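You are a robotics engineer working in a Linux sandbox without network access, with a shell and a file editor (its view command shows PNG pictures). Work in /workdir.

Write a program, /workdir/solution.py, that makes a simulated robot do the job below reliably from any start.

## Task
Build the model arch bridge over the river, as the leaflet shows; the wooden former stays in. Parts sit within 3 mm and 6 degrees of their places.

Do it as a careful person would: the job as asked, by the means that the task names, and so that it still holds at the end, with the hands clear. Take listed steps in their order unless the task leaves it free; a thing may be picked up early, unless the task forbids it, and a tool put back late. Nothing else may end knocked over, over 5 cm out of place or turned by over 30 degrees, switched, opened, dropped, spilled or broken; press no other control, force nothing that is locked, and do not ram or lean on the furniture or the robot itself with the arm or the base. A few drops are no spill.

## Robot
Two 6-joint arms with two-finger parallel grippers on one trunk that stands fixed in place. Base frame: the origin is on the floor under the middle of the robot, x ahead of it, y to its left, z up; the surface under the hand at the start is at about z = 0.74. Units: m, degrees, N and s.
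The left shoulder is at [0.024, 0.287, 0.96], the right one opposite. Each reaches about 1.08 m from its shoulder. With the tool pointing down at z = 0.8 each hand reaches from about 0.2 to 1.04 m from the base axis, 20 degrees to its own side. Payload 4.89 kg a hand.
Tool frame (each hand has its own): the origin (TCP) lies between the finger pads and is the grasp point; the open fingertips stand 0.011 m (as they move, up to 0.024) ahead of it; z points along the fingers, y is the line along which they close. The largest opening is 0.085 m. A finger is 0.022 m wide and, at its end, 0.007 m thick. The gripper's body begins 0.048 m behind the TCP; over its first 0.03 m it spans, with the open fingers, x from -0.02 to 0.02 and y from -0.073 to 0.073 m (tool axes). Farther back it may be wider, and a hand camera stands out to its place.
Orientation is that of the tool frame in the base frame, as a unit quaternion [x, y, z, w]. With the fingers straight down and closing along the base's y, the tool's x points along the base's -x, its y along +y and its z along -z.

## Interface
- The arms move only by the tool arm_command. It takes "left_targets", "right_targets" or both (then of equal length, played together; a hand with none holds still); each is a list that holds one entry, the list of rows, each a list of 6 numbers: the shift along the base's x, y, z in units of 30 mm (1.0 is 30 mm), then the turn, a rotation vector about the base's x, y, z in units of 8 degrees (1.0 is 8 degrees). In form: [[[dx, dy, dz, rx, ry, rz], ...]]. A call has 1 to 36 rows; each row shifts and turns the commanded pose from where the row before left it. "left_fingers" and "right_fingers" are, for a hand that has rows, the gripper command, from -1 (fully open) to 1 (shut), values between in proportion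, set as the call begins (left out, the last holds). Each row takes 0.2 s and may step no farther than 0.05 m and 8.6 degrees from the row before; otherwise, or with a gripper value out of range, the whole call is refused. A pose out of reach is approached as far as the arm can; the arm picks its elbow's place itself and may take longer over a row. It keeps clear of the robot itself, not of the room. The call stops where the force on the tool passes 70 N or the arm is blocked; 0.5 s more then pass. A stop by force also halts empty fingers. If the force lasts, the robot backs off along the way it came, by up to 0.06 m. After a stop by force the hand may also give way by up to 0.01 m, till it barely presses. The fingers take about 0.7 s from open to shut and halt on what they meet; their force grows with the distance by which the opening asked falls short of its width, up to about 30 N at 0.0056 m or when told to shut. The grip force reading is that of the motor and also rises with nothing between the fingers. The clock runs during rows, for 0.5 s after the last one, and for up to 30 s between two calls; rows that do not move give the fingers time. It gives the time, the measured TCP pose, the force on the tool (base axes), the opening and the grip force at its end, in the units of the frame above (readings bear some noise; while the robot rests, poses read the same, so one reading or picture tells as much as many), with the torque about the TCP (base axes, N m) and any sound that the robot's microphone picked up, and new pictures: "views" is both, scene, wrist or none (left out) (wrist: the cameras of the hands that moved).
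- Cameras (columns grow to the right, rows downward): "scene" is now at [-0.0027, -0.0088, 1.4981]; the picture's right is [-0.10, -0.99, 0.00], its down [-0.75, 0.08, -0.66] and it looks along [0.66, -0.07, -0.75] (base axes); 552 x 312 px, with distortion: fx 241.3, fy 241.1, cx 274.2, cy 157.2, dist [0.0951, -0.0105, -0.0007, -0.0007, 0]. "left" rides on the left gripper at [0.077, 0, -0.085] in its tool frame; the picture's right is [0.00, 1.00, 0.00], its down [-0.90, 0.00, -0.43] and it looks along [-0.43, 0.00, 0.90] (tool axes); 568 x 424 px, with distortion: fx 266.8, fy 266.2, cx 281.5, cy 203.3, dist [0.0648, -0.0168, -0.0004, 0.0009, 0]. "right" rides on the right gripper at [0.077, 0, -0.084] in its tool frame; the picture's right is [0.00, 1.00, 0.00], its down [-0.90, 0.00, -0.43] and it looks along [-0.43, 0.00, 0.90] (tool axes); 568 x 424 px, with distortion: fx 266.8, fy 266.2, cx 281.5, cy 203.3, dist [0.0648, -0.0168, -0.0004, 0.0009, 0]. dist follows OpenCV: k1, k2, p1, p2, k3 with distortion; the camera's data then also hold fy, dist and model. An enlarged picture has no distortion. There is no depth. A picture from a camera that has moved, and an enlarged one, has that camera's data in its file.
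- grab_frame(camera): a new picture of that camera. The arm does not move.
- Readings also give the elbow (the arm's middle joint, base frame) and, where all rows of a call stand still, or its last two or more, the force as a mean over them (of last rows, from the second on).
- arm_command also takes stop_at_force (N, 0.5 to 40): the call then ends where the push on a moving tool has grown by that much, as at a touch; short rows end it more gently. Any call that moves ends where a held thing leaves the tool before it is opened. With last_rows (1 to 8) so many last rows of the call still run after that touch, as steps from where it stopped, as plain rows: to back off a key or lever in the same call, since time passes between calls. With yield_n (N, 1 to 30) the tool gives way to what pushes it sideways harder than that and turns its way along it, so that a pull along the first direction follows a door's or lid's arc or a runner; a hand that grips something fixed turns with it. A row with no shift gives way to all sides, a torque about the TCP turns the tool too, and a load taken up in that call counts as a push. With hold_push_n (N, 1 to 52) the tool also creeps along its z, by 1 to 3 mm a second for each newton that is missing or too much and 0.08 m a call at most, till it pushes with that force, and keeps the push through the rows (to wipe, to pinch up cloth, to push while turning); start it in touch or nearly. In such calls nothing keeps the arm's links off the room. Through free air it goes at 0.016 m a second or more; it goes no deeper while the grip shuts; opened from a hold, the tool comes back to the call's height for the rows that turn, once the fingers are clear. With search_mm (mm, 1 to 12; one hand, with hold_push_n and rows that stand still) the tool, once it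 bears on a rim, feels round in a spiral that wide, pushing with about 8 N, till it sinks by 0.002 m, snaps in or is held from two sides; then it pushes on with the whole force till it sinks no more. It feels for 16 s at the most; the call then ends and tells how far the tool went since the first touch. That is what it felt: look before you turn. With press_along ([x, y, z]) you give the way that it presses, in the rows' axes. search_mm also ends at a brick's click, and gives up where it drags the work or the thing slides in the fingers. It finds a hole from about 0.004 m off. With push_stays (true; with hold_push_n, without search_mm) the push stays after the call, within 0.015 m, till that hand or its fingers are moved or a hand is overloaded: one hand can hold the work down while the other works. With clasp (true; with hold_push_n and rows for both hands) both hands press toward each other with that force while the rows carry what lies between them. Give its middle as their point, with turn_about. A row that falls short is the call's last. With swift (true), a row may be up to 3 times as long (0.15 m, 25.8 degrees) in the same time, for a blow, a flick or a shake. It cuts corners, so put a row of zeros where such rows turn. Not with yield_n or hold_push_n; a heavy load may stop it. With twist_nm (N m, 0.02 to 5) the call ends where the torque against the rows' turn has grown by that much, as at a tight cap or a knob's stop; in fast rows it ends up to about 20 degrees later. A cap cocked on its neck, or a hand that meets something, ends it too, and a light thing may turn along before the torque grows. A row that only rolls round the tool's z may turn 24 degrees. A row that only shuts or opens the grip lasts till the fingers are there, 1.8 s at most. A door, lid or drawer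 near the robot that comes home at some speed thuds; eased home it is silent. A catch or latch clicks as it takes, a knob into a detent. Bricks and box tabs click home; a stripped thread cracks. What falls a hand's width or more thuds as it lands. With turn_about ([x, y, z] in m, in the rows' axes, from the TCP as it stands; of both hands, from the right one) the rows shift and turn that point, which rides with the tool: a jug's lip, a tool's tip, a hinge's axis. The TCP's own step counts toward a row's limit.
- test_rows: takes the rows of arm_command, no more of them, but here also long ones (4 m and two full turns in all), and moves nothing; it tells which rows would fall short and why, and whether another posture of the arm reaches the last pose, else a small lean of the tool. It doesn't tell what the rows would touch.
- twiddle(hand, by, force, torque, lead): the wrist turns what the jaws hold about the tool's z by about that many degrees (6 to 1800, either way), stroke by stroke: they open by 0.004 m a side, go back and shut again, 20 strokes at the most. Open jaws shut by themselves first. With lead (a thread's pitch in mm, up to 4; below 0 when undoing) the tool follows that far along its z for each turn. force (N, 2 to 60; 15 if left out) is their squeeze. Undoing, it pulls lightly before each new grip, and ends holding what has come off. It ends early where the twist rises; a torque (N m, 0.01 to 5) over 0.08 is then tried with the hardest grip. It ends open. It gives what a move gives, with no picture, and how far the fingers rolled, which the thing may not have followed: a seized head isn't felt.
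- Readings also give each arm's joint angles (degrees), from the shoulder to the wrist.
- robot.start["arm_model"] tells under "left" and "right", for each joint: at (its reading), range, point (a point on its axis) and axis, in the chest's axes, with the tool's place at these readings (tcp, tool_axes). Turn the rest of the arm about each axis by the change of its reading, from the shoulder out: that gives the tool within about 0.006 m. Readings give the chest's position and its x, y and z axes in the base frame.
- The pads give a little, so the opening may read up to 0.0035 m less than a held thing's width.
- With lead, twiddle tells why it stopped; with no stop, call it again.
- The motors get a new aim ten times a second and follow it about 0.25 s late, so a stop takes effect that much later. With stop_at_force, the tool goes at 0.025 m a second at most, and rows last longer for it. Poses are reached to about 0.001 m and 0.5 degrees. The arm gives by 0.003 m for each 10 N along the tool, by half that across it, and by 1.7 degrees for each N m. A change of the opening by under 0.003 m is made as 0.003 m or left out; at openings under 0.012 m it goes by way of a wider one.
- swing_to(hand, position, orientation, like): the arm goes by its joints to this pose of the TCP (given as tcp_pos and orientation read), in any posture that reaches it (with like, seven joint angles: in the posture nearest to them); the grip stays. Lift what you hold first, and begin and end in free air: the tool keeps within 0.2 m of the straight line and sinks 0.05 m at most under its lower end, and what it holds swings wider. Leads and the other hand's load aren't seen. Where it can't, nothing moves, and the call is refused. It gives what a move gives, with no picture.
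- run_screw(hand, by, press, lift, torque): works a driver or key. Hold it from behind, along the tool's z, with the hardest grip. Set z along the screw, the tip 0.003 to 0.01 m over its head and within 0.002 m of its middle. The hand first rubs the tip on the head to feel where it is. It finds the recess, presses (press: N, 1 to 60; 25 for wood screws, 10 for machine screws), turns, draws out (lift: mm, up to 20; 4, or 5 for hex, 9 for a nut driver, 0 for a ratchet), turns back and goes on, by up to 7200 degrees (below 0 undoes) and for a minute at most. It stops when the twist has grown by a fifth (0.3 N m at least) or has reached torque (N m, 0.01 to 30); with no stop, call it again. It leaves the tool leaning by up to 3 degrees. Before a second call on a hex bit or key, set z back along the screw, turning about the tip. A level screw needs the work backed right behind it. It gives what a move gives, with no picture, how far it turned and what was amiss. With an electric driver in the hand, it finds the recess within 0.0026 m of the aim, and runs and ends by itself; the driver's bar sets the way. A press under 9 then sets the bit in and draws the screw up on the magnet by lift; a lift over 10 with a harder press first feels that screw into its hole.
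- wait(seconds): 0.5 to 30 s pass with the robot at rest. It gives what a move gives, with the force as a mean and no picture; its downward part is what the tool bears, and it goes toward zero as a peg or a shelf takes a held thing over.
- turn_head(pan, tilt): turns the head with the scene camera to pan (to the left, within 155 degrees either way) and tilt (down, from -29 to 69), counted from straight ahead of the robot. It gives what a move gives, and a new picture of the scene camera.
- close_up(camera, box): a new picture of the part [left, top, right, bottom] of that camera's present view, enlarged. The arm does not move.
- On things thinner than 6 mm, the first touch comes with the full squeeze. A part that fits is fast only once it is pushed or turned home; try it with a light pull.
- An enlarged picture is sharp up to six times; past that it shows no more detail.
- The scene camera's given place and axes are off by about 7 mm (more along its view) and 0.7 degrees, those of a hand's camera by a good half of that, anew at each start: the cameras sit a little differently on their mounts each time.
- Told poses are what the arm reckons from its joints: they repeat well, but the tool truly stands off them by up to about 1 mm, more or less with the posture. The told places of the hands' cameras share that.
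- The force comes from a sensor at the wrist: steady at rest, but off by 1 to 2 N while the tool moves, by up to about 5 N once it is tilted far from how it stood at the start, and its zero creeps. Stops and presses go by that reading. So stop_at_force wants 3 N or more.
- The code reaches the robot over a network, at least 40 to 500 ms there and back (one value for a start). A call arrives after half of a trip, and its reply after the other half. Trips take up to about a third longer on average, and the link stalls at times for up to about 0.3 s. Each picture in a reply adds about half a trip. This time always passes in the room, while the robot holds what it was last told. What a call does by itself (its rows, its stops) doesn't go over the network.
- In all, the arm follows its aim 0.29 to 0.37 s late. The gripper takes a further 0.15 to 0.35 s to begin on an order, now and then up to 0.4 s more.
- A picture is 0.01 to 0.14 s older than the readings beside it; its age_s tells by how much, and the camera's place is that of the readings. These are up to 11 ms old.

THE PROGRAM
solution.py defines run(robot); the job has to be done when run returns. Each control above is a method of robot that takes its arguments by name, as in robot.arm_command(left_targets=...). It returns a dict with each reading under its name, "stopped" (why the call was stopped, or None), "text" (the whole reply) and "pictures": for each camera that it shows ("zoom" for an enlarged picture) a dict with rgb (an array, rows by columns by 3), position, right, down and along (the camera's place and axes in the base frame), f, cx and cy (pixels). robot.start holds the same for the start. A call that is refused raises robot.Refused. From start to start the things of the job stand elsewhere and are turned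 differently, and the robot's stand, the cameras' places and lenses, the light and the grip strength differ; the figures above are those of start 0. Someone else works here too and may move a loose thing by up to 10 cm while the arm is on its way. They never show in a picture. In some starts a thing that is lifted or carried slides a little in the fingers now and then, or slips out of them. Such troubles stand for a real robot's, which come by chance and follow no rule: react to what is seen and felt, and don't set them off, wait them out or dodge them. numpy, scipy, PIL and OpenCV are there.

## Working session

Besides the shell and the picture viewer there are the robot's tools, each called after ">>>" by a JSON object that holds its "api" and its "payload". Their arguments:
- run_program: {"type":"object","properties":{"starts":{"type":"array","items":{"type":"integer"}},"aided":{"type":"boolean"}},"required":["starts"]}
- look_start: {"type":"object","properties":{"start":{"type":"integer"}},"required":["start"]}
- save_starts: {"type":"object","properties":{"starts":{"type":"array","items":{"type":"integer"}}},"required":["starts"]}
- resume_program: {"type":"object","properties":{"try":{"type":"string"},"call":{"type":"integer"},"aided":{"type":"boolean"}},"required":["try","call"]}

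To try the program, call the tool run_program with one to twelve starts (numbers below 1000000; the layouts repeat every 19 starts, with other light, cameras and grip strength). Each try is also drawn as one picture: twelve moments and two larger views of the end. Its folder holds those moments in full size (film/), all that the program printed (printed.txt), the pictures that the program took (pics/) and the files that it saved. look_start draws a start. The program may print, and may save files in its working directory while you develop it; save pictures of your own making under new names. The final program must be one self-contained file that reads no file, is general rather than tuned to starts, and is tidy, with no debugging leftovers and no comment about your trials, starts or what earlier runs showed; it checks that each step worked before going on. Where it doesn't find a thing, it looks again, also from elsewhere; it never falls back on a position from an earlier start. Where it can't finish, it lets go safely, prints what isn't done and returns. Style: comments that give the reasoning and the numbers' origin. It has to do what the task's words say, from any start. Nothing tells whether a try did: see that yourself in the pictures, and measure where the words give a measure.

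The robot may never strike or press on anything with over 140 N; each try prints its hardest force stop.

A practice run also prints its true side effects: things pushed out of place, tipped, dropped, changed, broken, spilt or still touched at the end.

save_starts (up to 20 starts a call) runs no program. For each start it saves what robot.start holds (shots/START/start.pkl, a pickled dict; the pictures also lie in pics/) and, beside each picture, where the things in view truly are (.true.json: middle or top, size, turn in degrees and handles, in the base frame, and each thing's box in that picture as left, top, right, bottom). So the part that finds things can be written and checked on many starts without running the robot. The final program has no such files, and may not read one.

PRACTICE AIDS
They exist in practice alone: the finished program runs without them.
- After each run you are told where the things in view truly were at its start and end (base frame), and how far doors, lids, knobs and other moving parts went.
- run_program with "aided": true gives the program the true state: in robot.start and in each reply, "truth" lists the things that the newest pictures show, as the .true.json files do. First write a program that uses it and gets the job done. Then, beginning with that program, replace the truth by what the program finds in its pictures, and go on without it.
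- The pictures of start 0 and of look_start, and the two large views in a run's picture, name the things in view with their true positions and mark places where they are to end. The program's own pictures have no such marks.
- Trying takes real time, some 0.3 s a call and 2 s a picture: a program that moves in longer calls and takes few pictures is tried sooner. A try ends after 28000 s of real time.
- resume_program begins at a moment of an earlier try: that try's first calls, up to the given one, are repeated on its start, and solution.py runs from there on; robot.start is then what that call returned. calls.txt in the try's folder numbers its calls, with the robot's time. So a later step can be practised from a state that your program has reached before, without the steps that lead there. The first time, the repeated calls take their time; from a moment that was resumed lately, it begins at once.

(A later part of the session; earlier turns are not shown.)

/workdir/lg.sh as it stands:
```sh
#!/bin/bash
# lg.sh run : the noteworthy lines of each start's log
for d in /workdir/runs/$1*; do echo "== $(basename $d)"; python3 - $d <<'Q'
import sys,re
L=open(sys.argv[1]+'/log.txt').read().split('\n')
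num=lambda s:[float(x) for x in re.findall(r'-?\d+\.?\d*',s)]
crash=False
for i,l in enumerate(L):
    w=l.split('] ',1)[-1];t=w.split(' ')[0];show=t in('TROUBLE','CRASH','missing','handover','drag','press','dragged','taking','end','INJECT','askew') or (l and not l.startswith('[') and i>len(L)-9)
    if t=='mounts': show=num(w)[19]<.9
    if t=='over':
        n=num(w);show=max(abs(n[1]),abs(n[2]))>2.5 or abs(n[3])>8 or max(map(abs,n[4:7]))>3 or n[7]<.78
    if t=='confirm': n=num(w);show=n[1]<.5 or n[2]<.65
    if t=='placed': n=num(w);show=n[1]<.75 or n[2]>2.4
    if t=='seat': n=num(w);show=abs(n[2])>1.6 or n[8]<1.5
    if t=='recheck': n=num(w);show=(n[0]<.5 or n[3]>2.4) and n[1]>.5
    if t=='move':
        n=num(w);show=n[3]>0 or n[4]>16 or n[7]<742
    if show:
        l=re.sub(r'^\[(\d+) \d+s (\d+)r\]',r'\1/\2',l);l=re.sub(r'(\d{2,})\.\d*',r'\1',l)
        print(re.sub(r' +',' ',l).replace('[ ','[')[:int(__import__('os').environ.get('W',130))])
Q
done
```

>>> {"api": "run_program", "payload": {"starts": [28,29,30,32], "aided": true}}

```text
start 28: the program ran to its end; ended at 841 s after 251 calls; force stops 0; side effects: none; picture: runs/017_start28/film.png
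truly, at the start (base frame, m): brick abutment middle [0.662, 0.186, 0.765], turned 14.0 degrees; curved brick spandrel middle [0.577, 0.093, 0.763], turned -71.0 degrees; brick abutment middle [0.552, -0.194, 0.765], turned -164.0 degrees; curved brick spandrel middle [0.717, -0.195, 0.763], turned -74.0 degrees; wooden arch former middle [0.877, 0.213, 0.77], turned -35.0 degrees; brick arch segment middle [0.589, -0.057, 0.749], turned -117.0 degrees; brick arch segment middle [0.962, -0.176, 0.749], turned 161.0 degrees; brick arch segment middle [0.555, 0.212, 0.749], turned -44.0 degrees; brick arch segment middle [0.659, 0.059, 0.749], turned -84.0 degrees; keystone middle [0.639, -0.256, 0.749], turned 86.0 degrees; road deck middle [0.89, 0.022, 0.746], turned -88.0 degrees; parapet wall middle [0.797, 0.303, 0.751], turned 170.0 degrees; parapet wall middle [0.798, -0.3, 0.751], turned 10.0 degrees; model poplar tree middle [0.703, -0.113, 0.791], turned 15.0 degrees; model poplar tree middle [0.818, -0.111, 0.791], turned 131.0 degrees; plastered partition middle [0.661, -0.383, 0.79], turned -90.0 degrees
truly, at the end (base frame, m): brick abutment middle [0.756, -0.06, 0.773], turned -90.0 degrees; curved brick spandrel middle [0.577, 0.093, 0.763], turned -71.0 degrees; brick abutment middle [0.755, 0.1, 0.773], turned 90.0 degrees; curved brick spandrel middle [0.717, -0.195, 0.763], turned -74.0 degrees; wooden arch former middle [0.756, 0.02, 0.78], turned 90.0 degrees; brick arch segment middle [0.756, -0.028, 0.797], turned 90.0 degrees; brick arch segment middle [0.806, -0.022, 0.763], turned 65.0 degrees; brick arch segment middle [0.756, 0.068, 0.797], turned -90.0 degrees; brick arch segment middle [0.756, -0.007, 0.813], turned 90.0 degrees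; keystone middle [0.639, -0.256, 0.749], turned 86.0 degrees; road deck middle [0.89, 0.022, 0.746], turned -88.0 degrees; parapet wall middle [0.797, 0.303, 0.751], turned 170.0 degrees; parapet wall middle [0.798, -0.3, 0.751], turned 10.0 degrees; model poplar tree middle [0.703, -0.113, 0.791], turned 15.0 degrees; model poplar tree middle [0.475, 0.0, 0.791], turned -1.0 degrees; door panel middle [0.661, -0.473, 0.775], turned -90.0 degrees
Not done: 1 x arch segment.
Not done: 1 x keystone.
Not done: 2 x spandrel.
Not done: 1 x deck.
Not done: 2 x parapet.
Not done: 2 x tree.

start 29: the program ran to its end; ended at 1067 s after 421 calls; force stops 0; side effects: none; picture: runs/017_start29/film.png
truly, at the start (base frame, m): brick abutment middle [0.593, 0.12, 0.765], turned 118.0 degrees; curved brick spandrel middle [0.673, 0.24, 0.763], turned -99.0 degrees; brick abutment middle [0.594, -0.054, 0.765], turned 111.0 degrees; curved brick spandrel middle [0.651, -0.195, 0.763], turned 87.0 degrees; wooden arch former middle [0.794, 0.222, 0.77], turned -78.0 degrees; brick arch segment middle [0.908, 0.251, 0.749], turned 101.0 degrees; brick arch segment middle [0.513, 0.081, 0.749], turned 28.0 degrees; brick arch segment middle [0.474, 0.17, 0.749], turned 66.0 degrees; brick arch segment middle [0.475, -0.061, 0.749], turned -5.0 degrees; keystone middle [0.516, -0.189, 0.749], turned 68.0 degrees; road deck middle [0.858, -0.003, 0.746], turned -89.0 degrees; parapet wall middle [0.731, 0.32, 0.751], turned 2.0 degrees; parapet wall middle [0.593, -0.266, 0.751], turned 175.0 degrees; model poplar tree middle [0.866, -0.258, 0.791], turned 9.0 degrees; model poplar tree middle [0.864, -0.182, 0.791], turned 70.0 degrees; plastered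 partition middle [0.611, -0.383, 0.79], turned -90.0 degrees
truly, at the end (base frame, m): brick abutment middle [0.706, 0.1, 0.773], turned 90.0 degrees; curved brick spandrel middle [0.705, 0.088, 0.815], turned 89.0 degrees; brick abutment middle [0.706, -0.06, 0.773], turned -90.0 degrees; curved brick spandrel middle [0.706, -0.048, 0.815], turned -89.0 degrees; wooden arch former middle [0.706, 0.02, 0.78], turned -90.0 degrees; brick arch segment middle [0.707, 0.047, 0.813], turned 90.0 degrees; brick arch segment middle [0.706, 0.068, 0.797], turned -90.0 degrees; brick arch segment middle [0.705, -0.007, 0.813], turned 90.0 degrees; brick arch segment middle [0.706, -0.028, 0.797], turned -90.0 degrees; keystone middle [0.707, 0.02, 0.819], turned -90.0 degrees; road deck middle [0.707, 0.019, 0.834], turned -90.0 degrees; parapet wall middle [0.686, 0.019, 0.846], turned 90.0 degrees; parapet wall middle [0.727, 0.019, 0.846], turned -90.0 degrees; model poplar tree middle [0.76, -0.072, 0.795], turned 146.0 degrees; door panel middle [0.611, -0.473, 0.775], turned -90.0 degrees; plastered partition middle [0.611, -0.383, 0.79], turned -90.0 degrees

start 30: the program ran to its end; ended at 1462 s after 559 calls; force stops 0; side effects: none; picture: runs/017_start30/film.png
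truly, at the start (base frame, m): brick abutment middle [0.619, 0.187, 0.765], turned 156.0 degrees; curved brick spandrel middle [0.706, 0.177, 0.763], turned 83.0 degrees; brick abutment middle [0.677, -0.243, 0.765], turned -97.0 degrees; curved brick spandrel middle [0.448, -0.022, 0.763], turned -29.0 degrees; wooden arch former middle [0.801, 0.175, 0.77], turned -80.0 degrees; brick arch segment middle [0.585, 0.053, 0.749], turned 83.0 degrees; brick arch segment middle [0.53, -0.289, 0.749], turned 117.0 degrees; brick arch segment middle [0.524, 0.12, 0.749], turned 54.0 degrees; brick arch segment middle [0.604, -0.203, 0.749], turned 35.0 degrees; keystone middle [0.533, -0.084, 0.749], turned 1.0 degrees; road deck middle [0.83, -0.01, 0.746], turned -85.0 degrees; parapet wall middle [0.778, 0.267, 0.751], turned 10.0 degrees; parapet wall middle [0.756, -0.326, 0.751], turned 166.0 degrees; model poplar tree middle [0.593, -0.102, 0.791], turned 108.0 degrees; model poplar tree middle [0.719, -0.157, 0.791], turned -154.0 degrees; plastered partition middle [0.611, -0.433, 0.79], turned -90.0 degrees
truly, at the end (base frame, m): brick abutment middle [0.705, -0.11, 0.773], turned -90.0 degrees; curved brick spandrel middle [0.705, -0.099, 0.815], turned -90.0 degrees; brick abutment middle [0.705, 0.05, 0.773], turned 90.0 degrees; curved brick spandrel middle [0.705, 0.038, 0.815], turned 90.0 degrees; wooden arch former middle [0.706, -0.03, 0.78], turned 90.0 degrees; brick arch segment middle [0.706, 0.018, 0.797], turned 90.0 degrees; brick arch segment middle [0.705, -0.003, 0.813], turned 90.0 degrees; brick arch segment middle [0.706, -0.079, 0.797], turned -90.0 degrees; brick arch segment middle [0.706, -0.057, 0.813], turned -90.0 degrees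; keystone middle [0.706, -0.03, 0.819], turned -89.0 degrees; road deck middle [0.706, -0.031, 0.834], turned -90.0 degrees; parapet wall middle [0.726, -0.03, 0.846], turned 90.0 degrees; parapet wall middle [0.686, -0.031, 0.846], turned 90.0 degrees; model poplar tree middle [0.759, -0.122, 0.795], turned -179.0 degrees; model poplar tree middle [0.759, 0.061, 0.795], turned -80.0 degrees; door panel middle [0.611, -0.523, 0.775], turned -90.0 degrees

start 32: the program ran to its end; ended at 1130 s after 415 calls; force stops 0; side effects: none; picture: runs/017_start32/film.png
truly, at the start (base frame, m): brick abutment middle [0.628, 0.183, 0.765], turned -2.0 degrees; curved brick spandrel middle [0.783, 0.098, 0.763], turned 7.0 degrees; brick abutment middle [0.604, -0.248, 0.765], turned -152.0 degrees; curved brick spandrel middle [0.786, -0.3, 0.763], turned 167.0 degrees; wooden arch former middle [0.575, 0.046, 0.77], turned 82.0 degrees; brick arch segment middle [0.685, 0.053, 0.749], turned -64.0 degrees; brick arch segment middle [0.558, -0.118, 0.749], turned -80.0 degrees; brick arch segment middle [0.629, -0.171, 0.749], turned -69.0 degrees; brick arch segment middle [0.663, -0.085, 0.749], turned -40.0 degrees; keystone middle [0.914, 0.137, 0.749], turned -166.0 degrees; road deck middle [0.933, -0.029, 0.746], turned 104.0 degrees; parapet wall middle [0.893, 0.205, 0.751], turned 12.0 degrees; parapet wall middle [0.791, -0.387, 0.751], turned 175.0 degrees; model poplar tree middle [0.687, -0.336, 0.791], turned -42.0 degrees; model poplar tree middle [0.913, -0.206, 0.791], turned -123.0 degrees; plastered partition middle [0.711, -0.483, 0.79], turned -90.0 degrees
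truly, at the end (base frame, m): brick abutment middle [0.806, 0.0, 0.773], turned 90.0 degrees; curved brick spandrel middle [0.806, -0.012, 0.815], turned 90.0 degrees; brick abutment middle [0.806, -0.16, 0.773], turned -90.0 degrees; curved brick spandrel middle [0.806, -0.149, 0.815], turned -90.0 degrees; wooden arch former middle [0.806, -0.08, 0.78], turned -90.0 degrees; brick arch segment middle [0.805, -0.107, 0.813], turned -90.0 degrees; brick arch segment middle [0.806, -0.032, 0.797], turned -90.0 degrees; brick arch segment middle [0.806, -0.128, 0.797], turned -90.0 degrees; brick arch segment middle [0.806, -0.053, 0.813], turned -90.0 degrees; keystone middle [0.805, -0.081, 0.819], turned -90.0 degrees; road deck middle [0.807, -0.08, 0.834], turned 90.0 degrees; parapet wall middle [0.786, -0.08, 0.846], turned -90.0 degrees; parapet wall middle [0.827, -0.081, 0.846], turned -90.0 degrees; door panel middle [0.711, -0.573, 0.775], turned -90.0 degrees; plastered partition middle [0.711, -0.483, 0.79], turned -90.0 degrees
```

```bash
cd /workdir && ./lg.sh 017; python3 tr.py 017
```

```text
== 017_start28
49/161 move tree right [818 -111 791] 0 11 to [475 0.7 740] [-0. -0. -1.] [-0. -0. -1.] 43 43
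78/236 recheck parapet False 0.78 0.76 0.90 2.78 1.39
78/237 recheck arch segment False 0.91 2.45 0.91 5.88 2.28
96/280 confirm #27 0.02 0.10 [3.41 0.62 1.82]
96/280 TROUBLE the abutment isn't where it was thought to be
112/314 missing #31 abutment 0.77 [754 190 766]; [0]
136/385 INJECT former [755 21 855] 28 33
138/389 TROUBLE the former is no longer in the fingers
152/429 missing #41 former 0.92 [756 20 780]; [0]
158/464 TROUBLE the arch segment is no longer in the fingers
173/499 missing #46 arch segm 0.87 [608 -97 749]; [0]
206/594 confirm #57 0.48 0.93 [0.15 0.06 0.04]
231/663 INJECT arch segment [797 6.25 873] 46 59
233/666 TROUBLE the arch segment is no longer in the fingers
251/713 missing #66 arch segm 0.83 [757 -7. 813]; [0]
251/732 TROUBLE no arch segment can be brought to its seat
251/757 TROUBLE no arch segment can be brought to its seat
251/788 TROUBLE no arch segment can be brought to its seat
251/808 TROUBLE no arch segment can be brought to its seat
251/826 TROUBLE no arch segment can be brought to its seat
251/843 TROUBLE no arch segment can be brought to its seat
251/861 TROUBLE no arch segment can be brought to its seat
251/879 TROUBLE no arch segment can be brought to its seat
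251/899 TROUBLE no arch segment can be brought to its seat
251/917 TROUBLE no arch segment can be brought to its seat
251/917 end 6
== 017_start29
87/230 INJECT former [746 114 854] 21 40
89/233 TROUBLE the former is no longer in the fingers
103/264 missing #29 former 0.86 [855 199 756]; [2]
103/266 move former left [854 198 756] 2 36 to [538 257 783 ] [0.55 0.08 -0.83] [0.67 0.5 -0.55] 73 73
114/301 seat [-0.82 -0.14 0.09 -0.24 -0.31 -0.07] [0.2 -0.2 0.4]
118/307 move former right [523 282 788] 5 31 to [445 280 740] [0.2 -0.35 -0.91] [-0.72 0.42 -0.56] 46 46
189/451 INJECT arch segment [642 41 854] 23 34
191/455 TROUBLE the arch segment is no longer in the fingers
209/490 missing #57 arch segm 0.85 [587 -66 749]; [0]
209/491 recheck arch segment True 0.90 3.00 0.90 3.27 2.68
209/492 move arch segment left [707 -27 796] 1 6.38 to [705 -21 791] [0.02 -0.41 -0.91] [0. -0.43 -0.9 ] 57 57
240/545 recheck arch segment True 0.87 2.99 0.87 2.79 1.63
324/718 INJECT deck [705 20 871] 12 16
326/721 TROUBLE the deck is no longer in the fingers
340/769 missing #95 deck 0.91 [707 20 834]; [0]
421/971 recheck parapet True 0.93 2.84 0.94 2.60 2.13
421/971 end 15
== 017_start30
51/155 move tree right [719 -157 791] 0 9.56 to [445 -189 740] [-0. 0. -1.] [0. 0. -1.] 43 43
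81/220 recheck parapet False 0.46 0.51 0.61 5.73 3.57
105/268 INJECT abutment [706 49 851] 36 40
113/284 over #28 [1.11 0.67 -2.15 -0.17 -0.05 -0.26] 0.62
117/294 seat [-0.05 -0.12 13 -0. -0.32 -0.04] [-1.3 1.7 -5.5]
120/300 over #30 [-6.37 0.14 1.71 0.06 0.09 -0.27] 0.69
122/306 seat [-0.65 -0.83 10 0.15 -0.01 0.26] [0.1 0. 0.6]
125/313 over #32 [1.78 0.2 -1.47 -0.01 1.7 -0.23] 0.71
127/320 seat [0.14 0.53 13 0.07 -0.31 -0.04] [-0.3 -0.1 1.8]
130/326 over #34 [-0.73 0.13 -0.27 0.01 -0.79 0.03] 0.71
132/332 seat [0.18 -0.23 9.86 0.06 0.17 -0.02] [-0.7 -0.2 -0.7]
135/339 over #36 [-2.93 0.39 3.8 0.05 -7.26 0.77] 0.69
137/346 seat [0.38 -0.17 10 -0.15 -0.05 0.09] [0.7 0.1 2.2]
140/352 over #38 [-9.09 -0.4 0.71 0.08 -2.78 -0.53] 0.66
142/360 seat [0.57 -0.52 8.67 0.28 -0.22 -0.02] [0. -0.8 2.3]
143/361 TROUBLE the abutment doesn't go home
143/361 move abutment left [705 48 795] 0 7.30 to [446 230 740] False [-0.02 0. -1. ] 43 57
146/371 over #40 [-27 0.25 1.2 -0.12 -30 0.08] 0.68
152/385 confirm #42 0.12 0.15 [0.21 -0.35 -2.33]
152/385 TROUBLE the abutment isn't where it was thought to be
166/417 missing #46 []
170/435 missing #47 abutment 0.85 [478 229 766]; [0]
207/503 INJECT former [747 58 853] 21 38
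209/507 TROUBLE the former is no longer in the fingers
223/544 missing #60 former 0.90 [869 -21 783]; [3]
223/546 move former right [868 -21 782] 3 16 to [446 257 791 ] [0.41 -0.02 -0.91] [-0.01 -0.34 -0.94] 46 46
230/567 TROUBLE the former is no longer in the fingers
249/606 missing #65 former 0.90 [869 -21 782]; [3]
249/608 move former right [868 -21 782] 3 18 to [423 217 791] [0.41 -0.02 -0.91] [0.3 0.16 -0.94] 46 46
264/652 confirm #69 0.26 0.36 [-0.92 -0.07 -2.11]
264/652 TROUBLE the former isn't where it was thought to be
282/692 missing #73 former 0.85 [439 227 788]; [1]
282/695 move former right [438 226 788] 1 14 to [705 -30 750] [-0.35 -0.21 -0.91] [0. 0.83 -0.56] 46 46
308/768 confirm #79 0.30 1.00 [0.33 0.36 0.15]
308/768 TROUBLE the arch segment isn't where it was thought to be
325/797 missing #83 arch segm 0.84 [586 54 749]; [0]
408/965 INJECT spandrel [449 -21 888 ] 6 22
410/967 TROUBLE the spandrel is no longer in the fingers
427/1011 missing #113 spandrel 0.84 [422 -27 763]; [0]
452/1086 over #120 [-0.46 0.67 4.44 -0.2 -3.39 0.07] 0.89
559/1352 end 15
== 017_start32
136/331 INJECT arch segment [773 -100 855] 33 45
138/334 TROUBLE the arch segment is no longer in the fingers
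152/359 missing #44 arch segm 0.92 [709 -211 750]; [3]
168/392 move arch segment right [708 -210 749 ] 3 17 to [630 -191 756] [0.78 -0.23 -0.59] [-0.29 -0.51 -0.81] 57 57
184/430 seat [0.3 -0.19 -0.06 -0.2 0.29 -0.09] [-0.3 -0.2 0.5]
188/435 move arch segment right [626 -198 754 ] 5 4.45 to [805 -57 806] [0.28 0.48 -0.83] [0. 0.34 -0.94] 57 57
211/486 INJECT keystone [899 107 874] 12 53
213/488 TROUBLE the keystone is no longer in the fingers
229/516 missing #63 keystone 0.93 [863 136 754]; [1]
229/516 recheck deck False 0.92 2.88 0.97 2.72 2.63
229/523 move keystone left [863 135 754 ] 1 23 to [626 160 741 ] [0.05 -0.81 -0.59] [-0.35 -0.2 -0.91] 60 60
243/562 seat [0.2 0.42 0.5 -0.09 -0.14 0.04] [-0.9 0.1 0.6]
305/700 INJECT deck [804 -79 871] 12 16
307/703 TROUBLE the deck is no longer in the fingers
329/769 missing #87 deck 0.88 [807 -80 835]; [2]
415/1042 end 15
017_start28 ab0.7 ab0.5 sp99.0 sp99.0 fo0.5 se0.5 se0.9 se99.0 se0.4 ke99.0 de99.0 wa99.0 wa99.0 tr99.0 tr99.0
017_start29 ab0.5 ab0.5 sp0.7 sp0.5 fo0.5 se0.5 se0.9 se1.5 se0.6 ke1.4 de1.6 wa1.6 wa0.8 tr0.7/1 tr0.5/1
017_start30 ab0.7 ab0.7 sp0.7 sp1.0 fo0.5 se0.5 se0.4 se0.9 se0.4 ke0.5 de0.8 wa0.5 wa0.8 tr1.0/1 tr0.7
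017_start32 ab0.5 ab0.5 sp0.5 sp0.8 fo0.5 se0.5 se0.9 se0.8 se0.6 ke1.0 de1.4 wa1.6 wa0.5 tr0.5/1 tr0.7
```

```bash
cd /workdir && grep -n "" runs/017_start28/log.txt | sed -n '/^.*\[200 /,$p' | cut -c1-200 | head -70; cat ov.py | head -30
```

```text
# ov.py run out cols scale n...   overlays of noted views
from dv import *
import sys
SH={s.name:s for s in list(KIT)+[BASE,STAND,RACK,LEAFLET]}
def load(run,n):
    f=glob.glob(f'/workdir/runs/{run}*/n{int(n):03d}_*.pkl')[0];d=pickle.load(open(f,'rb'))
    return View(d['rgb'],d['camera'],d['f'],d['centre'],d['screens']),[Thing(SH[a],b) for a,b in d['things']],os.path.basename(f)[:-4]
if __name__=='__main__':
    ims=[];lab=[]
    for n in sys.argv[5:]:
        r,n=n.split(':') if ':' in n else (sys.argv[1],n)
        v,T,l=load(r,n);v.rgb=255*(v.rgb/255)**.8;ims.append(draw(v,T,1) if T else v.rgb.astype(np.uint8));lab.append(l)
    show(ims,sys.argv[2],int(sys.argv[3]),float(sys.argv[4]),lab)
```

```bash
cd /workdir && awk -F'[][ ]' '$2>=190' runs/017_start28/log.txt | cut -c1-200 | head -70
```

```text
[191 662s 561r] confirm #52 0.85 1.00 [ 0.09 -0.15  0.01]
[194 670s 565r] shut 43.20 43.20 [-1.3 -0.5 -0.2] [-0.35  0.03 -0.01 -0.09  0.32  0.19]
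[197 677s 573r] guides [ 0.23 -0.05  0.57  0.04 -0.15 -0.37 -1.35] 0.87
[197 677s 573r] over #53 [-0.53  0.18 -0.13  0.09 -1.05  0.06] 0.97
[197 677s 573r] overhead #54
[199 686s 579r] seat [ 0.08 -0.16  0.04  0.21 -0.08  0.05] [-0.5  1.3  5.2]
[204 692s 584r] guides [-0.11 -0.16  0.16  0.1  -0.11 -0.45 -1.18] 0.92
[204 692s 584r] placed #55 0.95 1.59 [ 0.91  0.25 -0.26] [ 0.38 -1.47 -0.31]
[204 692s 584r] placedhead #56
[204 692s 589r] move arch segment left [658.12  59.55 749.31] 0 2.56 to [755.57  -2.77 805.63] [-0.01  0.14 -0.99] [ 0.    0.28 -0.96] 52.20 57.20
[206 704s 594r] confirm #57 0.48 0.93 [0.15 0.06 0.04]
[209 711s 599r] shut 43.20 43.20 [-0.5  0.1  1. ] [-0.26 -0.26  0.78 -0.2  -0.05 -0.17]
[213 721s 611r] guides [-0.19 -0.88 -0.12  0.09 -0.06 -0.47 -0.92] 0.90
[213 721s 611r] over #58 [ 0.33 -0.34 -0.48  0.06  1.    0.01] 0.94
[213 721s 611r] overhead #59
[215 731s 619r] seat [ 0.38 -0.19  0.09  0.11  0.06  0.01] [-0.8  0.8  6.5]
[220 737s 626r] guides [-0.09 -0.93 -0.06  0.09 -0.06 -0.42 -0.75] 0.93
[220 737s 627r] placed #60 0.87 1.58 [ 0.71 -0.1   1.17] [ 0.64 -0.32  0.41]
[220 737s 627r] placedhead #61
[220 737s 629r] move arch segment right [ 961.76 -176.87  749.33] 0 15.67 to [755.65  43.19 805.64] [ 0.53 -0.18 -0.83] [ 0.    0.17 -0.98] 57.20 57.20
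[226 764s 645r] confirm #62 0.66 1.00 [-0.59  0.03  0.67]
[229 771s 650r] shut 43.50 43.20 [-0.6  0.5 -1.2] [-0.12  0.19  0.46 -0.15  0.2  -0.06]
[231 783s 663r] INJECT arch segment [797.18   6.25 873.61] 46 59
[233 788s 666r] TROUBLE the arch segment is no longer in the fingers
[251 840s 700r] stock #63 grey [114.06  98.03  90.24] site [782.36  19.67 740.42] 4 8
[251 840s 700r] stock #64 grey [126.44 109.54 101.31] site [782.36  19.67 740.42] 4 8
[251 840s 700r] stock #65 grey [116.18 101.59  96.02] site [782.36  19.67 740.42] 4 8
[251 840s 713r] missing #66 arch segm 0.83 [757.  -7. 813.]; [0]
[251 840s 713r] recheck parapet False 0.82 1.79 0.88 0.56 0.32
[251 840s 713r] recheck parapet False 0.76 0.84 0.80 1.40 0.18
[251 840s 713r] recheck tree False 0.76 0.33 0.96 0.42 0.42
[251 840s 713r] recheck spandrel False 0.83 2.83 0.86 0.36 0.16
[251 840s 713r] recheck keystone False 0.73 1.34 0.72 0.66 0.56
[251 840s 713r] recheck deck False 0.90 2.99 0.95 0.15 0.15
[251 840s 713r] recheck tree False 0.83 3.00 0.95 0.23 0.23
[251 840s 713r] recheck spandrel False 0.83 2.43 0.85 0.29 0.09
[251 840s 713r] recheck arch segment False 0.83 1.53 0.83 0.00 0.00
[251 840s 714r] recheck arch segment True 0.83 2.95 0.00 0.00 0.00
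[251 840s 714r] recheck arch segment True 0.82 1.35 0.00 0.00 0.00
[251 840s 714r] recheck arch segment True 0.87 3.00 0.88 1.88 1.18
[251 840s 714r] recheck former True 0.92 1.24 0.00 0.00 0.00
[251 840s 714r] recheck abutment True 0.80 2.01 0.00 0.00 0.00
[251 840s 714r] recheck abutment True 0.83 2.05 0.00 0.00 0.00
[251 840s 732r] TROUBLE no arch segment can be brought to its seat
[251 840s 757r] TROUBLE no arch segment can be brought to its seat
[251 840s 788r] TROUBLE no arch segment can be brought to its seat
[251 840s 808r] TROUBLE no arch segment can be brought to its seat
[251 840s 826r] TROUBLE no arch segment can be brought to its seat
[251 840s 843r] TROUBLE no arch segment can be brought to its seat
[251 840s 861r] TROUBLE no arch segment can be brought to its seat
[251 840s 879r] TROUBLE no arch segment can be brought to its seat
[251 840s 899r] TROUBLE no arch segment can be brought to its seat
[251 840s 917r] TROUBLE no arch segment can be brought to its seat
[251 840s 917r] end 6
```

```bash
cd /workdir && cat src/p3_search.py; grep -n "def overlap" -A16 src/p1_shapes.py; grep -n "def apart" -A14 src/p1_shapes.py
```

```text
# ---------------------------------------------------------- finding things

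# A tone is (redness, blueness, brightness) in log units against the mat's grey,
# which takes out each camera's cast. These are the tones of upward faces,
# followed by the scatter of the first two; both were read off pictures of the kit.
TONES = {
    "bark": (0.25, -0.05, -0.55, 0.20, 0.20), "brick": (0.65, -0.28, -0.20, 0.18, 0.12),
    "cream": (0.13, -0.24, 0.50, 0.05, 0.05), "grass": (-0.14, -0.75, 0.10, 0.07, 0.17),
    "leaf": (-0.40, -1.05, 0.20, 0.11, 0.28), "print": (0.14, -0.15, 0.30, 0.10, 0.10),
    "river": (-0.30, 0.13, -0.10, 0.07, 0.08), "road": (0.10, -0.05, -0.05, 0.05, 0.05),
    "stone": (0.19, -0.23, 0.37, 0.06, 0.06), "tile": (0.60, -0.46, -0.10, 0.10, 0.11),
    "wood": (0.27, -0.44, 0.20, 0.07, 0.10), "white": (0.13, -0.14, 0.48, 0.05, 0.04),
    "mat": (0.00, 0.00, 0.00, 0.04, 0.04), "green mat": (-0.13, -0.24, 0.09, 0.06, 0.06)}
MATERIALS = list(TONES)
GROUND = ("white", "mat", "green mat")


def tones_of(rgb, grey):
    red, green, blue = np.moveaxis(np.log((rgb + 10) / (grey + 10)), -1, 0)
    # Shade is warmer than light; the terms in green cancel that.
    return np.stack([red - 0.87 * green, blue - 1.14 * green, green], -1).astype(np.float32)


def grey_in(view, points):
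    """The mat's colour: the bluest of what shows at points that lie mostly on it."""
    pixels = view.project(points[view.sees(points, [])])
    colours = sample(cv2.blur(view.rgb, (3, 3)), pixels[None])[0]
    blueness = (colours[:, 2] + 10) / (colours[:, 0] + 10)
    return np.median(colours[blueness >= np.median(blueness)], axis=0)


def likelihood(tones, material, shaded):
    """How dense a material's tones are here. Upright faces are darker and vary more."""
    red, blue, bright, *scatter = TONES[material]
    scatter = np.float32(scatter + [0.3 if shaded else 0.2])
    miss = ((tones - np.float32([red, blue, bright - 0.6 * shaded])) / scatter) ** 2
    return (1 + miss.sum(-1) / 7) ** -5 / scatter.prod()


@functools.lru_cache(None)
def outline(shape, sight):
    """The edge samples and coloured spots that show from a direction, well shuffled."""
    sight, shuffle = unit(np.array(sight, float)), np.random.default_rng(0).permutation
    edges = np.flatnonzero(shape.showing(sight))
    spots = np.flatnonzero((shape.normals @ sight > 0.25) & np.array(shape.materials, bool))
    edges = shuffle(edges[~hidden(shape.solids, shape.edges[edges], sight * 1e4)])
    spots = shuffle(spots[~hidden(shape.solids, shape.spots[spots], sight * 1e4)])
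    return edges, spots, np.array([MATERIALS.index(shape.materials[spot]) for spot in spots], int)


def leading(scores, places, count):
    """The best tries, only a few from each 24 mm cell, so that one clear thing can't crowd out the rest."""
    order = np.argsort(-scores)
    cells = (places[order, :2] // 24) @ (1000, 1)
    by_cell = np.argsort(cells, kind="stable")
    rank = np.empty(len(order), int)
    rank[by_cell] = np.arange(len(order)) - np.searchsorted(cells[by_cell], cells[by_cell])
    return order[rank < count // 20][:count]


def distinct(things, count):
    """The first things that lie over 10 mm apart."""
    chosen = []
    for thing in things:
        if all(apart(thing, other) > 10 for other in chosen):
            chosen.append(thing)
        if len(chosen) == count:
            break
    return chosen


class Finder:
    """Searches one picture for things, round about a point."""

    PIXELS_PER_MM = 0.8  # enough for the smallest part; smooths the bricks' pattern away

    def __init__(self, view, grey, about):
        self.view = view
        self.grey = grey  #dev
        factor = min(1.0, self.PIXELS_PER_MM / view.scale(about))
        rgb = cv2.resize(view.rgb, None, fx=factor, fy=factor, interpolation=cv2.INTER_AREA)
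        self.small = View(rgb, view.camera, view.f * factor, (view.centre + 0.5) * factor - 0.5)
        smooth = cv2.GaussianBlur(rgb, (0, 0), 1.0)
        tones = tones_of(smooth, grey)
        # A material's share of a pixel, against bare ground and an even spread of other tones.
        ground = sum(likelihood(tones, name, False) for name in GROUND) / 5
        self.shares = np.stack([
            1 / (1 + (12 + ground * (name not in GROUND)) / likelihood(tones, name, shaded))
            for name in MATERIALS for shaded in (False, True)], -1)
        # Steps of colour, sorted into 8 directions and widened for each grid of the search.
        dx, dy = (cv2.Sobel(np.log(smooth + 25), cv2.CV_32F, *order) / 8 for order in ((1, 0), (0, 1)))
        twice = np.arctan2(2 * (dx * dy).sum(-1), (dx * dx - dy * dy).sum(-1))
        strength = np.sqrt((dx * dx + dy * dy).sum(-1))
        ridge = strength > 0.75 * cv2.dilate(strength, np.ones((3, 3)))
        strength = ridge * ((strength - 0.01) / 0.03).clip(0, 1)
        steps = np.stack([strength * (-np.cos(twice - k * np.pi / 4)).clip(0) ** 3 for k in range(8)], -1)
        self.steps = {grid: cv2.dilate(steps, np.ones((size, size)))
                      for grid, size in ((8, 7), (4, 5), (2, 3), (1, 1))}
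        for maps in (self.shares, *self.steps.values()):
            maps[[0, -1]] = maps[:, [0, -1]] = 0.2  # what lies outside the picture

    def _look_up(self, maps, pixels, layers):
        column, row = (np.rint(pixels[..., k]).clip(0, maps.shape[1 - k] - 1).astype(np.int32) for k in (0, 1))
        return maps[row, column, layers]

    def rate(self, shape, poses, grid, count):
        """For each pose, how well edges and colours match, both from 0 to 1."""
        local = (inv(self.view.camera) @ poses).astype(np.float32)
        sights = -np.einsum("nij,ni->nj", local[:, :3, :3], local[:, :3, 3]) - shape.middle
        sights = np.rint(4 * unit(sights)).astype(int)
        keys = sights @ (100, 10, 1)
        ratings = np.zeros((len(poses), 2))
        for key in np.unique(keys):
            group = np.flatnonzero(keys == key)
            edges, spots, materials = (part[:count] for part in outline(shape, tuple(sights[group[0]])))
            if not len(spots):
                continue
            points = np.vstack([shape.edges[edges], shape.edges[edges] + shape.ways[edges], shape.spots[spots]])
            placed = points.astype(np.float32) @ local[group, :3, :3].transpose(0, 2, 1) + local[group, None, :3, 3]
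            here, ahead, flat = np.split(self.small.pixels(placed), [len(edges), 2 * len(edges)], axis=1)
            way = np.rint(np.arctan2(*np.moveaxis(ahead - here, -1, 0)[::-1]) * 8 / np.pi).astype(np.int32) % 8
            shaded = poses[group, 2, :3] @ shape.normals[spots].T < 0.6
            ratings[group, 0] = self._look_up(self.steps[grid], here, way).mean(1)
            ratings[group, 1] = self._look_up(self.shares, flat, 2 * materials + shaded).mean(1)
        return ratings

    def candidates(self, shape, rest, places, count):
        """The best distinct poses of a thing that lies as `rest` over places on an 8 mm grid."""
        arm = norm(apply(rest, shape.corners)[:, :2], axis=1).max()
        upright = rest[2, 2] > 0.99
        span = (2 * np.pi / shape.alike if shape.alike else 0) if upright else 2 * np.pi
        yaws = np.arange(0, span, 8 / arm) if span else np.zeros(1)
        tries = np.c_[np.repeat(places, len(yaws), axis=0), np.tile(yaws, len(places))]
        around = np.array([(x, y, 0, yaw / arm) for x in (-1, 1) for y in (-1, 1)
                           for yaw in ((-1, 1) if span else (0,))])
        for grid, samples, keep in ((8, 20, 1200), (4, 50, 300), (2, 100, 2400)):
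            poses = np.tile(np.eye(4, dtype=np.float32), (len(tries), 1, 1))
            poses[:, 0, 0] = poses[:, 1, 1] = np.cos(tries[:, 3])
            poses[:, 1, 0], poses[:, 0, 1] = np.sin(tries[:, 3]), -np.sin(tries[:, 3])
            poses[:, :3, 3] = tries[:, :3]
            poses = poses @ rest.astype(np.float32)
            scores = self.rate(shape, poses, grid, samples).prod(1)
            order = leading(scores, tries, keep)
            best = [Thing(shape, poses[k].astype(float), scores[k]) for k in order]
            tries = (tries[order, None] + around * grid / 4).reshape(-1, 4)
        return distinct(best, count)

    def judged(self, thing, others):
        """How well the picture bears a thing out, and how much of the thing it can show."""
        shape, view = thing.shape, self.view
        sight = tuple(np.rint(8 * unit(apply(inv(thing.pose), view.eye) - shape.middle)))
        _, spots, materials = (part[:300] for part in outline(shape, sight))
        found = find_edges(view, thing, others, 2)
        if not found or not len(spots):
            return 0.0, 0.0
        miss = ((view.project(apply(thing.pose, found.points)) - found.pixels) * found.across).sum(1)
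        agree = found.found & (np.abs(miss) < max(0.8 * found.scale, 1))
        points = apply(thing.pose, shape.spots[spots])
        shaded = shape.normals[spots] @ thing.pose[2, :3] < 0.6
        shares = self._look_up(self.shares, self.small.project(points), 2 * materials + shaded)
        seen = view.sees(points, others)
        return agree.mean() * np.sqrt(shares[seen].sum() / max(seen.sum(), 1)), seen.mean()


CONVINCING = 0.45  # true things score 0.6 to 0.95, chance likenesses seldom over 0.4


def refitted(finders, thing, others):
    """Each picture's own fit of a thing, since the cameras disagree by a mm or two."""
    return [fitted([finder.view], thing, others, np.multiply(ON_TABLE, 0.4), reaches=(3, 2, 1))
            for finder in finders]


def verdict(finders, copies, others):
    """How well the pictures bear out their fits of a thing, and how many whole views of it they add up to."""
    scores, seen = np.array([finder.judged(copy, others) for finder, copy in zip(finders, copies)]).T
    return scores @ seen / max(seen.sum(), np.sqrt(seen.sum()), 1e-3), seen.sum()


def flat_offers(finders, shape, number, places, known, fallen):
    """What each picture takes for things of a shape that lie flat on the table."""
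    offers = []
    for finder in finders:
        shown = places[finder.view.contains(finder.view.project(places))]
        for rest in (rests(shape) if fallen else [np.eye(4)]) if len(shown) else ():
            for thing in finder.candidates(shape, rest, shown, 2 * number + 3):
                if not any(overlap(thing, other) for other in known):
                    thing = fitted([finder.view], thing, known, ON_TABLE, reaches=(5, 3, 2, 1))
                    if finder.judged(thing, known)[0] > 0.3 and all(apart(thing, other) > 4 for other in offers):
                        offers.append(thing)
    return offers


def drops(shape, places, known, count, random):
    """Random poses in which a shape, let down over the places, first touches one of the known things."""
    corner, cloud = places.min(0)[:2] - 250, np.vstack([thing.cloud for thing in known])
    heights = np.full((500, 500), places[0, 2], np.float32)

    def cells(points):
        return tuple(np.moveaxis(((points[..., :2] - corner) / 4).astype(np.int32).clip(0, 499), -1, 0))

    np.maximum.at(heights, cells(cloud), cloud[:, 2])
    heights = cv2.morphologyEx(heights, cv2.MORPH_CLOSE, np.ones((3, 3)))
    places = places[KDTree(cloud[:, :2]).query(places[:, :2])[0] < shape.radius]
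    if not len(places):
        return np.empty((0, 4, 4))
    # Most lie nearly as they would on a level top.
    leans = unit(random.normal(size=(count, 3)) * (1, 1, 0)) * random.uniform(size=(count, 1)) ** 2
    turns = (Rotation.from_rotvec(leans) * Rotation.from_rotvec(random.uniform(0, 2 * np.pi, (count, 1)) * Z)
             * Rotation.from_matrix(random.choice(rests(shape), count)[:, :3, :3]))
    poses = np.tile(np.eye(4, dtype=np.float32), (count, 1, 1))
    poses[:, :3, :3] = turns.as_matrix()
    poses[:, :3, 3] = random.choice(places, count) + random.uniform(-4, 4, (count, 3)) - turns.apply(shape.middle)
    hull = random.permutation(shape.cloud)[:50].astype(np.float32)
    hull = hull @ poses[:, :3, :3].transpose(0, 2, 1) + poses[:, None, :3, 3]
    poses[:, 2, 3] += (heights[cells(hull)] - hull[..., 2]).max(1)
    return poses


def askew_offers(finders, shape, places, known):
    """What the pictures together take for a thing on or against others: random drops, bettered step by step."""
    random = np.random.default_rng(0)
    poses = drops(shape, places, known, 150000, random)
    if not len(poses):
        return []
    for grid, samples, change in ((8, 20, 5), (8, 30, 4), (4, 40, 3), (4, 50, 2), (2, 70, 1.5), (2, 100, 1)):
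        scores = sum(finder.rate(shape, poses, grid, samples).prod(1) for finder in finders)
        middles = poses[:, :3, :3] @ shape.middle + poses[:, :3, 3]
        order = leading(scores, middles, 1000)
        best = [Thing(shape, poses[k].astype(float), scores[k]) for k in order]
        order = np.repeat(order, 15)
        # A slim thing can roll far about its length before that shows.
        arms = [norm(np.cross(shape.corners - shape.middle, axis), axis=1).max() for axis in (X, Y, Z)]
        changes = random.normal(0, change, (len(order), 6)) * (np.arange(len(order)) % 15 > 0)[:, None]
        poses = poses[order]
        poses[:, :3, :3] = poses[:, :3, :3] @ Rotation.from_rotvec(changes[:, 3:] / arms).as_matrix()
        poses[:, :3, 3] = middles[order] + changes[:, :3] - poses[:, :3, :3] @ shape.middle
    # The models have no pockets, which are 5.5 mm deep.
    free = (thing for thing in best if not any(overlap(thing, other, 8) for other in known))
    return [fitted([finder.view for finder in finders], thing, known, (3, 3, 3, 6, 6, 6), reaches=(5, 3, 2, 1))
            for thing in distinct(free, 12)]


def search(finders, wanted, places, known, fallen=False):
    """Find up to wanted[shape] things of each shape over the places, clear of the known things.

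    All pictures judge each offer. The finders come sharpest first.
    """
    copies = {}

    def enter(offers):
        for thing in offers:
            copies[thing] = refitted(finders, thing, known)
            thing.score = verdict(finders, copies[thing], known)[0]
        return sum(thing.score > 0.7 for thing in offers)

    for shape, number in wanted.items():
        sure = enter(flat_offers(finders, shape, number, places, known, fallen))
        if fallen and len(finders) > 1 and sure < number:
            enter(askew_offers(finders, shape, places, known))
    offers = list(copies)
    found = []
    while offers:
        # Big things go first: a corner of one can pass for a small thing, but not the other way.
        best = max(offers, key=lambda thing: (thing.score - 0.35) * np.sqrt(thing.shape.radius))
        offers.remove(best)
        if best.score > CONVINCING and sum(thing.shape is best.shape for thing in found) < wanted[best.shape]:
            found.append(best)
            offers = [thing for thing in offers if not overlap(thing, best)]
            for thing in offers:
                if norm(thing.middle - best.middle) < best.shape.radius + 150:
                    thing.score = verdict(finders, copies[thing], known + found)[0]
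    return found


def grid(frame, xs, ys, step=8):
    """Points on a frame's floor."""
    return apply(frame, block(np.arange(xs[0], xs[1] + 1, step), np.arange(ys[0], ys[1] + 1, step), [0]))


WORKPLACE = (-420, 380), (-250, 340)  # round the base: from the rack to the table's end, and up to the leaflet
KIT = {ABUTMENT: 2, FORMER: 1, SEGMENT: 4, KEYSTONE: 1, SPANDREL: 2, DECK: 1, PARAPET: 2, TREE: 2}
237:def overlap(one, other, depth=3):
238-    """Whether two things would reach deeper into each other than the errors of seeing explain."""
239-    if norm(one.middle - other.middle) > one.shape.radius + other.shape.radius:
240-        return False
241-    return any(outside(a.shape.solids, apply(inv(a.pose) @ b.pose, b.shape.core)).min(initial=1) < 3 - depth
242-               for a, b in ((one, other), (other, one)))
243-
244-
245-def screened(points, eye, things):
246-    """Which of the points the things hide from an eye."""
247-    covered, ray = np.zeros(len(points), bool), unit(points.mean(0) - eye)
248-    spread = norm(np.cross(points - eye, ray), axis=1).max()
249-    for thing in things:
250-        if norm(np.cross(thing.middle - eye, ray)) < spread + thing.shape.radius:
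251-            back = inv(thing.pose)
252-            covered[~covered] = hidden(thing.shape.solids, apply(back, points[~covered]), apply(back, eye))
253-    return covered
229:def apart(one, other):
230-    """How far the worst corner of a thing lies from any corner of another of its shape."""
231-    if one.shape.alike == 0:
232-        ends = one.shape.middle * [[0], [2]]
233-        return norm(apply(one.pose, ends) - apply(other.pose, ends), axis=1).max()
234-    return norm(one.corners[:, None] - other.corners, axis=2).min(1).max()
235-
236-
237-def overlap(one, other, depth=3):
238-    """Whether two things would reach deeper into each other than the errors of seeing explain."""
239-    if norm(one.middle - other.middle) > one.shape.radius + other.shape.radius:
240-        return False
241-    return any(outside(a.shape.solids, apply(inv(a.pose) @ b.pose, b.shape.core)).min(initial=1) < 3 - depth
242-               for a, b in ((one, other), (other, one)))
243-
```

```bash
cd /workdir && python3 ov.py 017_start28 v/o.png 2 1 63 64 65 57; cat t19.py
```

```text
# t19.py run n [shape-to-forget...] : offline search on stock views
from ov import *
import sys
def stock(run,n):
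    F=[]
    for k in range(n,n+3):
        f=glob.glob(f'/workdir/runs/{run}/n{k:03d}_stock.pkl')
        if not f: break
        v,T,l=load(run,k);e=pickle.load(open(f[0],'rb'))['extra'];F.append(Finder(v,e[1],e[3]))
    return F,T,e[3]
if __name__=='__main__':
    run,n=sys.argv[1],int(sys.argv[2]);F,T,site=stock(run,n)
    for name in sys.argv[3:]:
        t=[x for x in T if x.shape.name.startswith(name)][-1];K=[x for x in T if x is not t];t0=time.time()
        o=askew_offers(F,t.shape,grid(pose(site),(-200,200),(-200,200)),K)
        r=sorted([(round(verdict(F,refitted(F,x,K),K)[0],2),round(apart(x,t),1)) for x in o],reverse=True)
        print(name,f'{time.time()-t0:.0f}s',[(float(a),float(b)) for a,b in r[:6]],flush=True)
```

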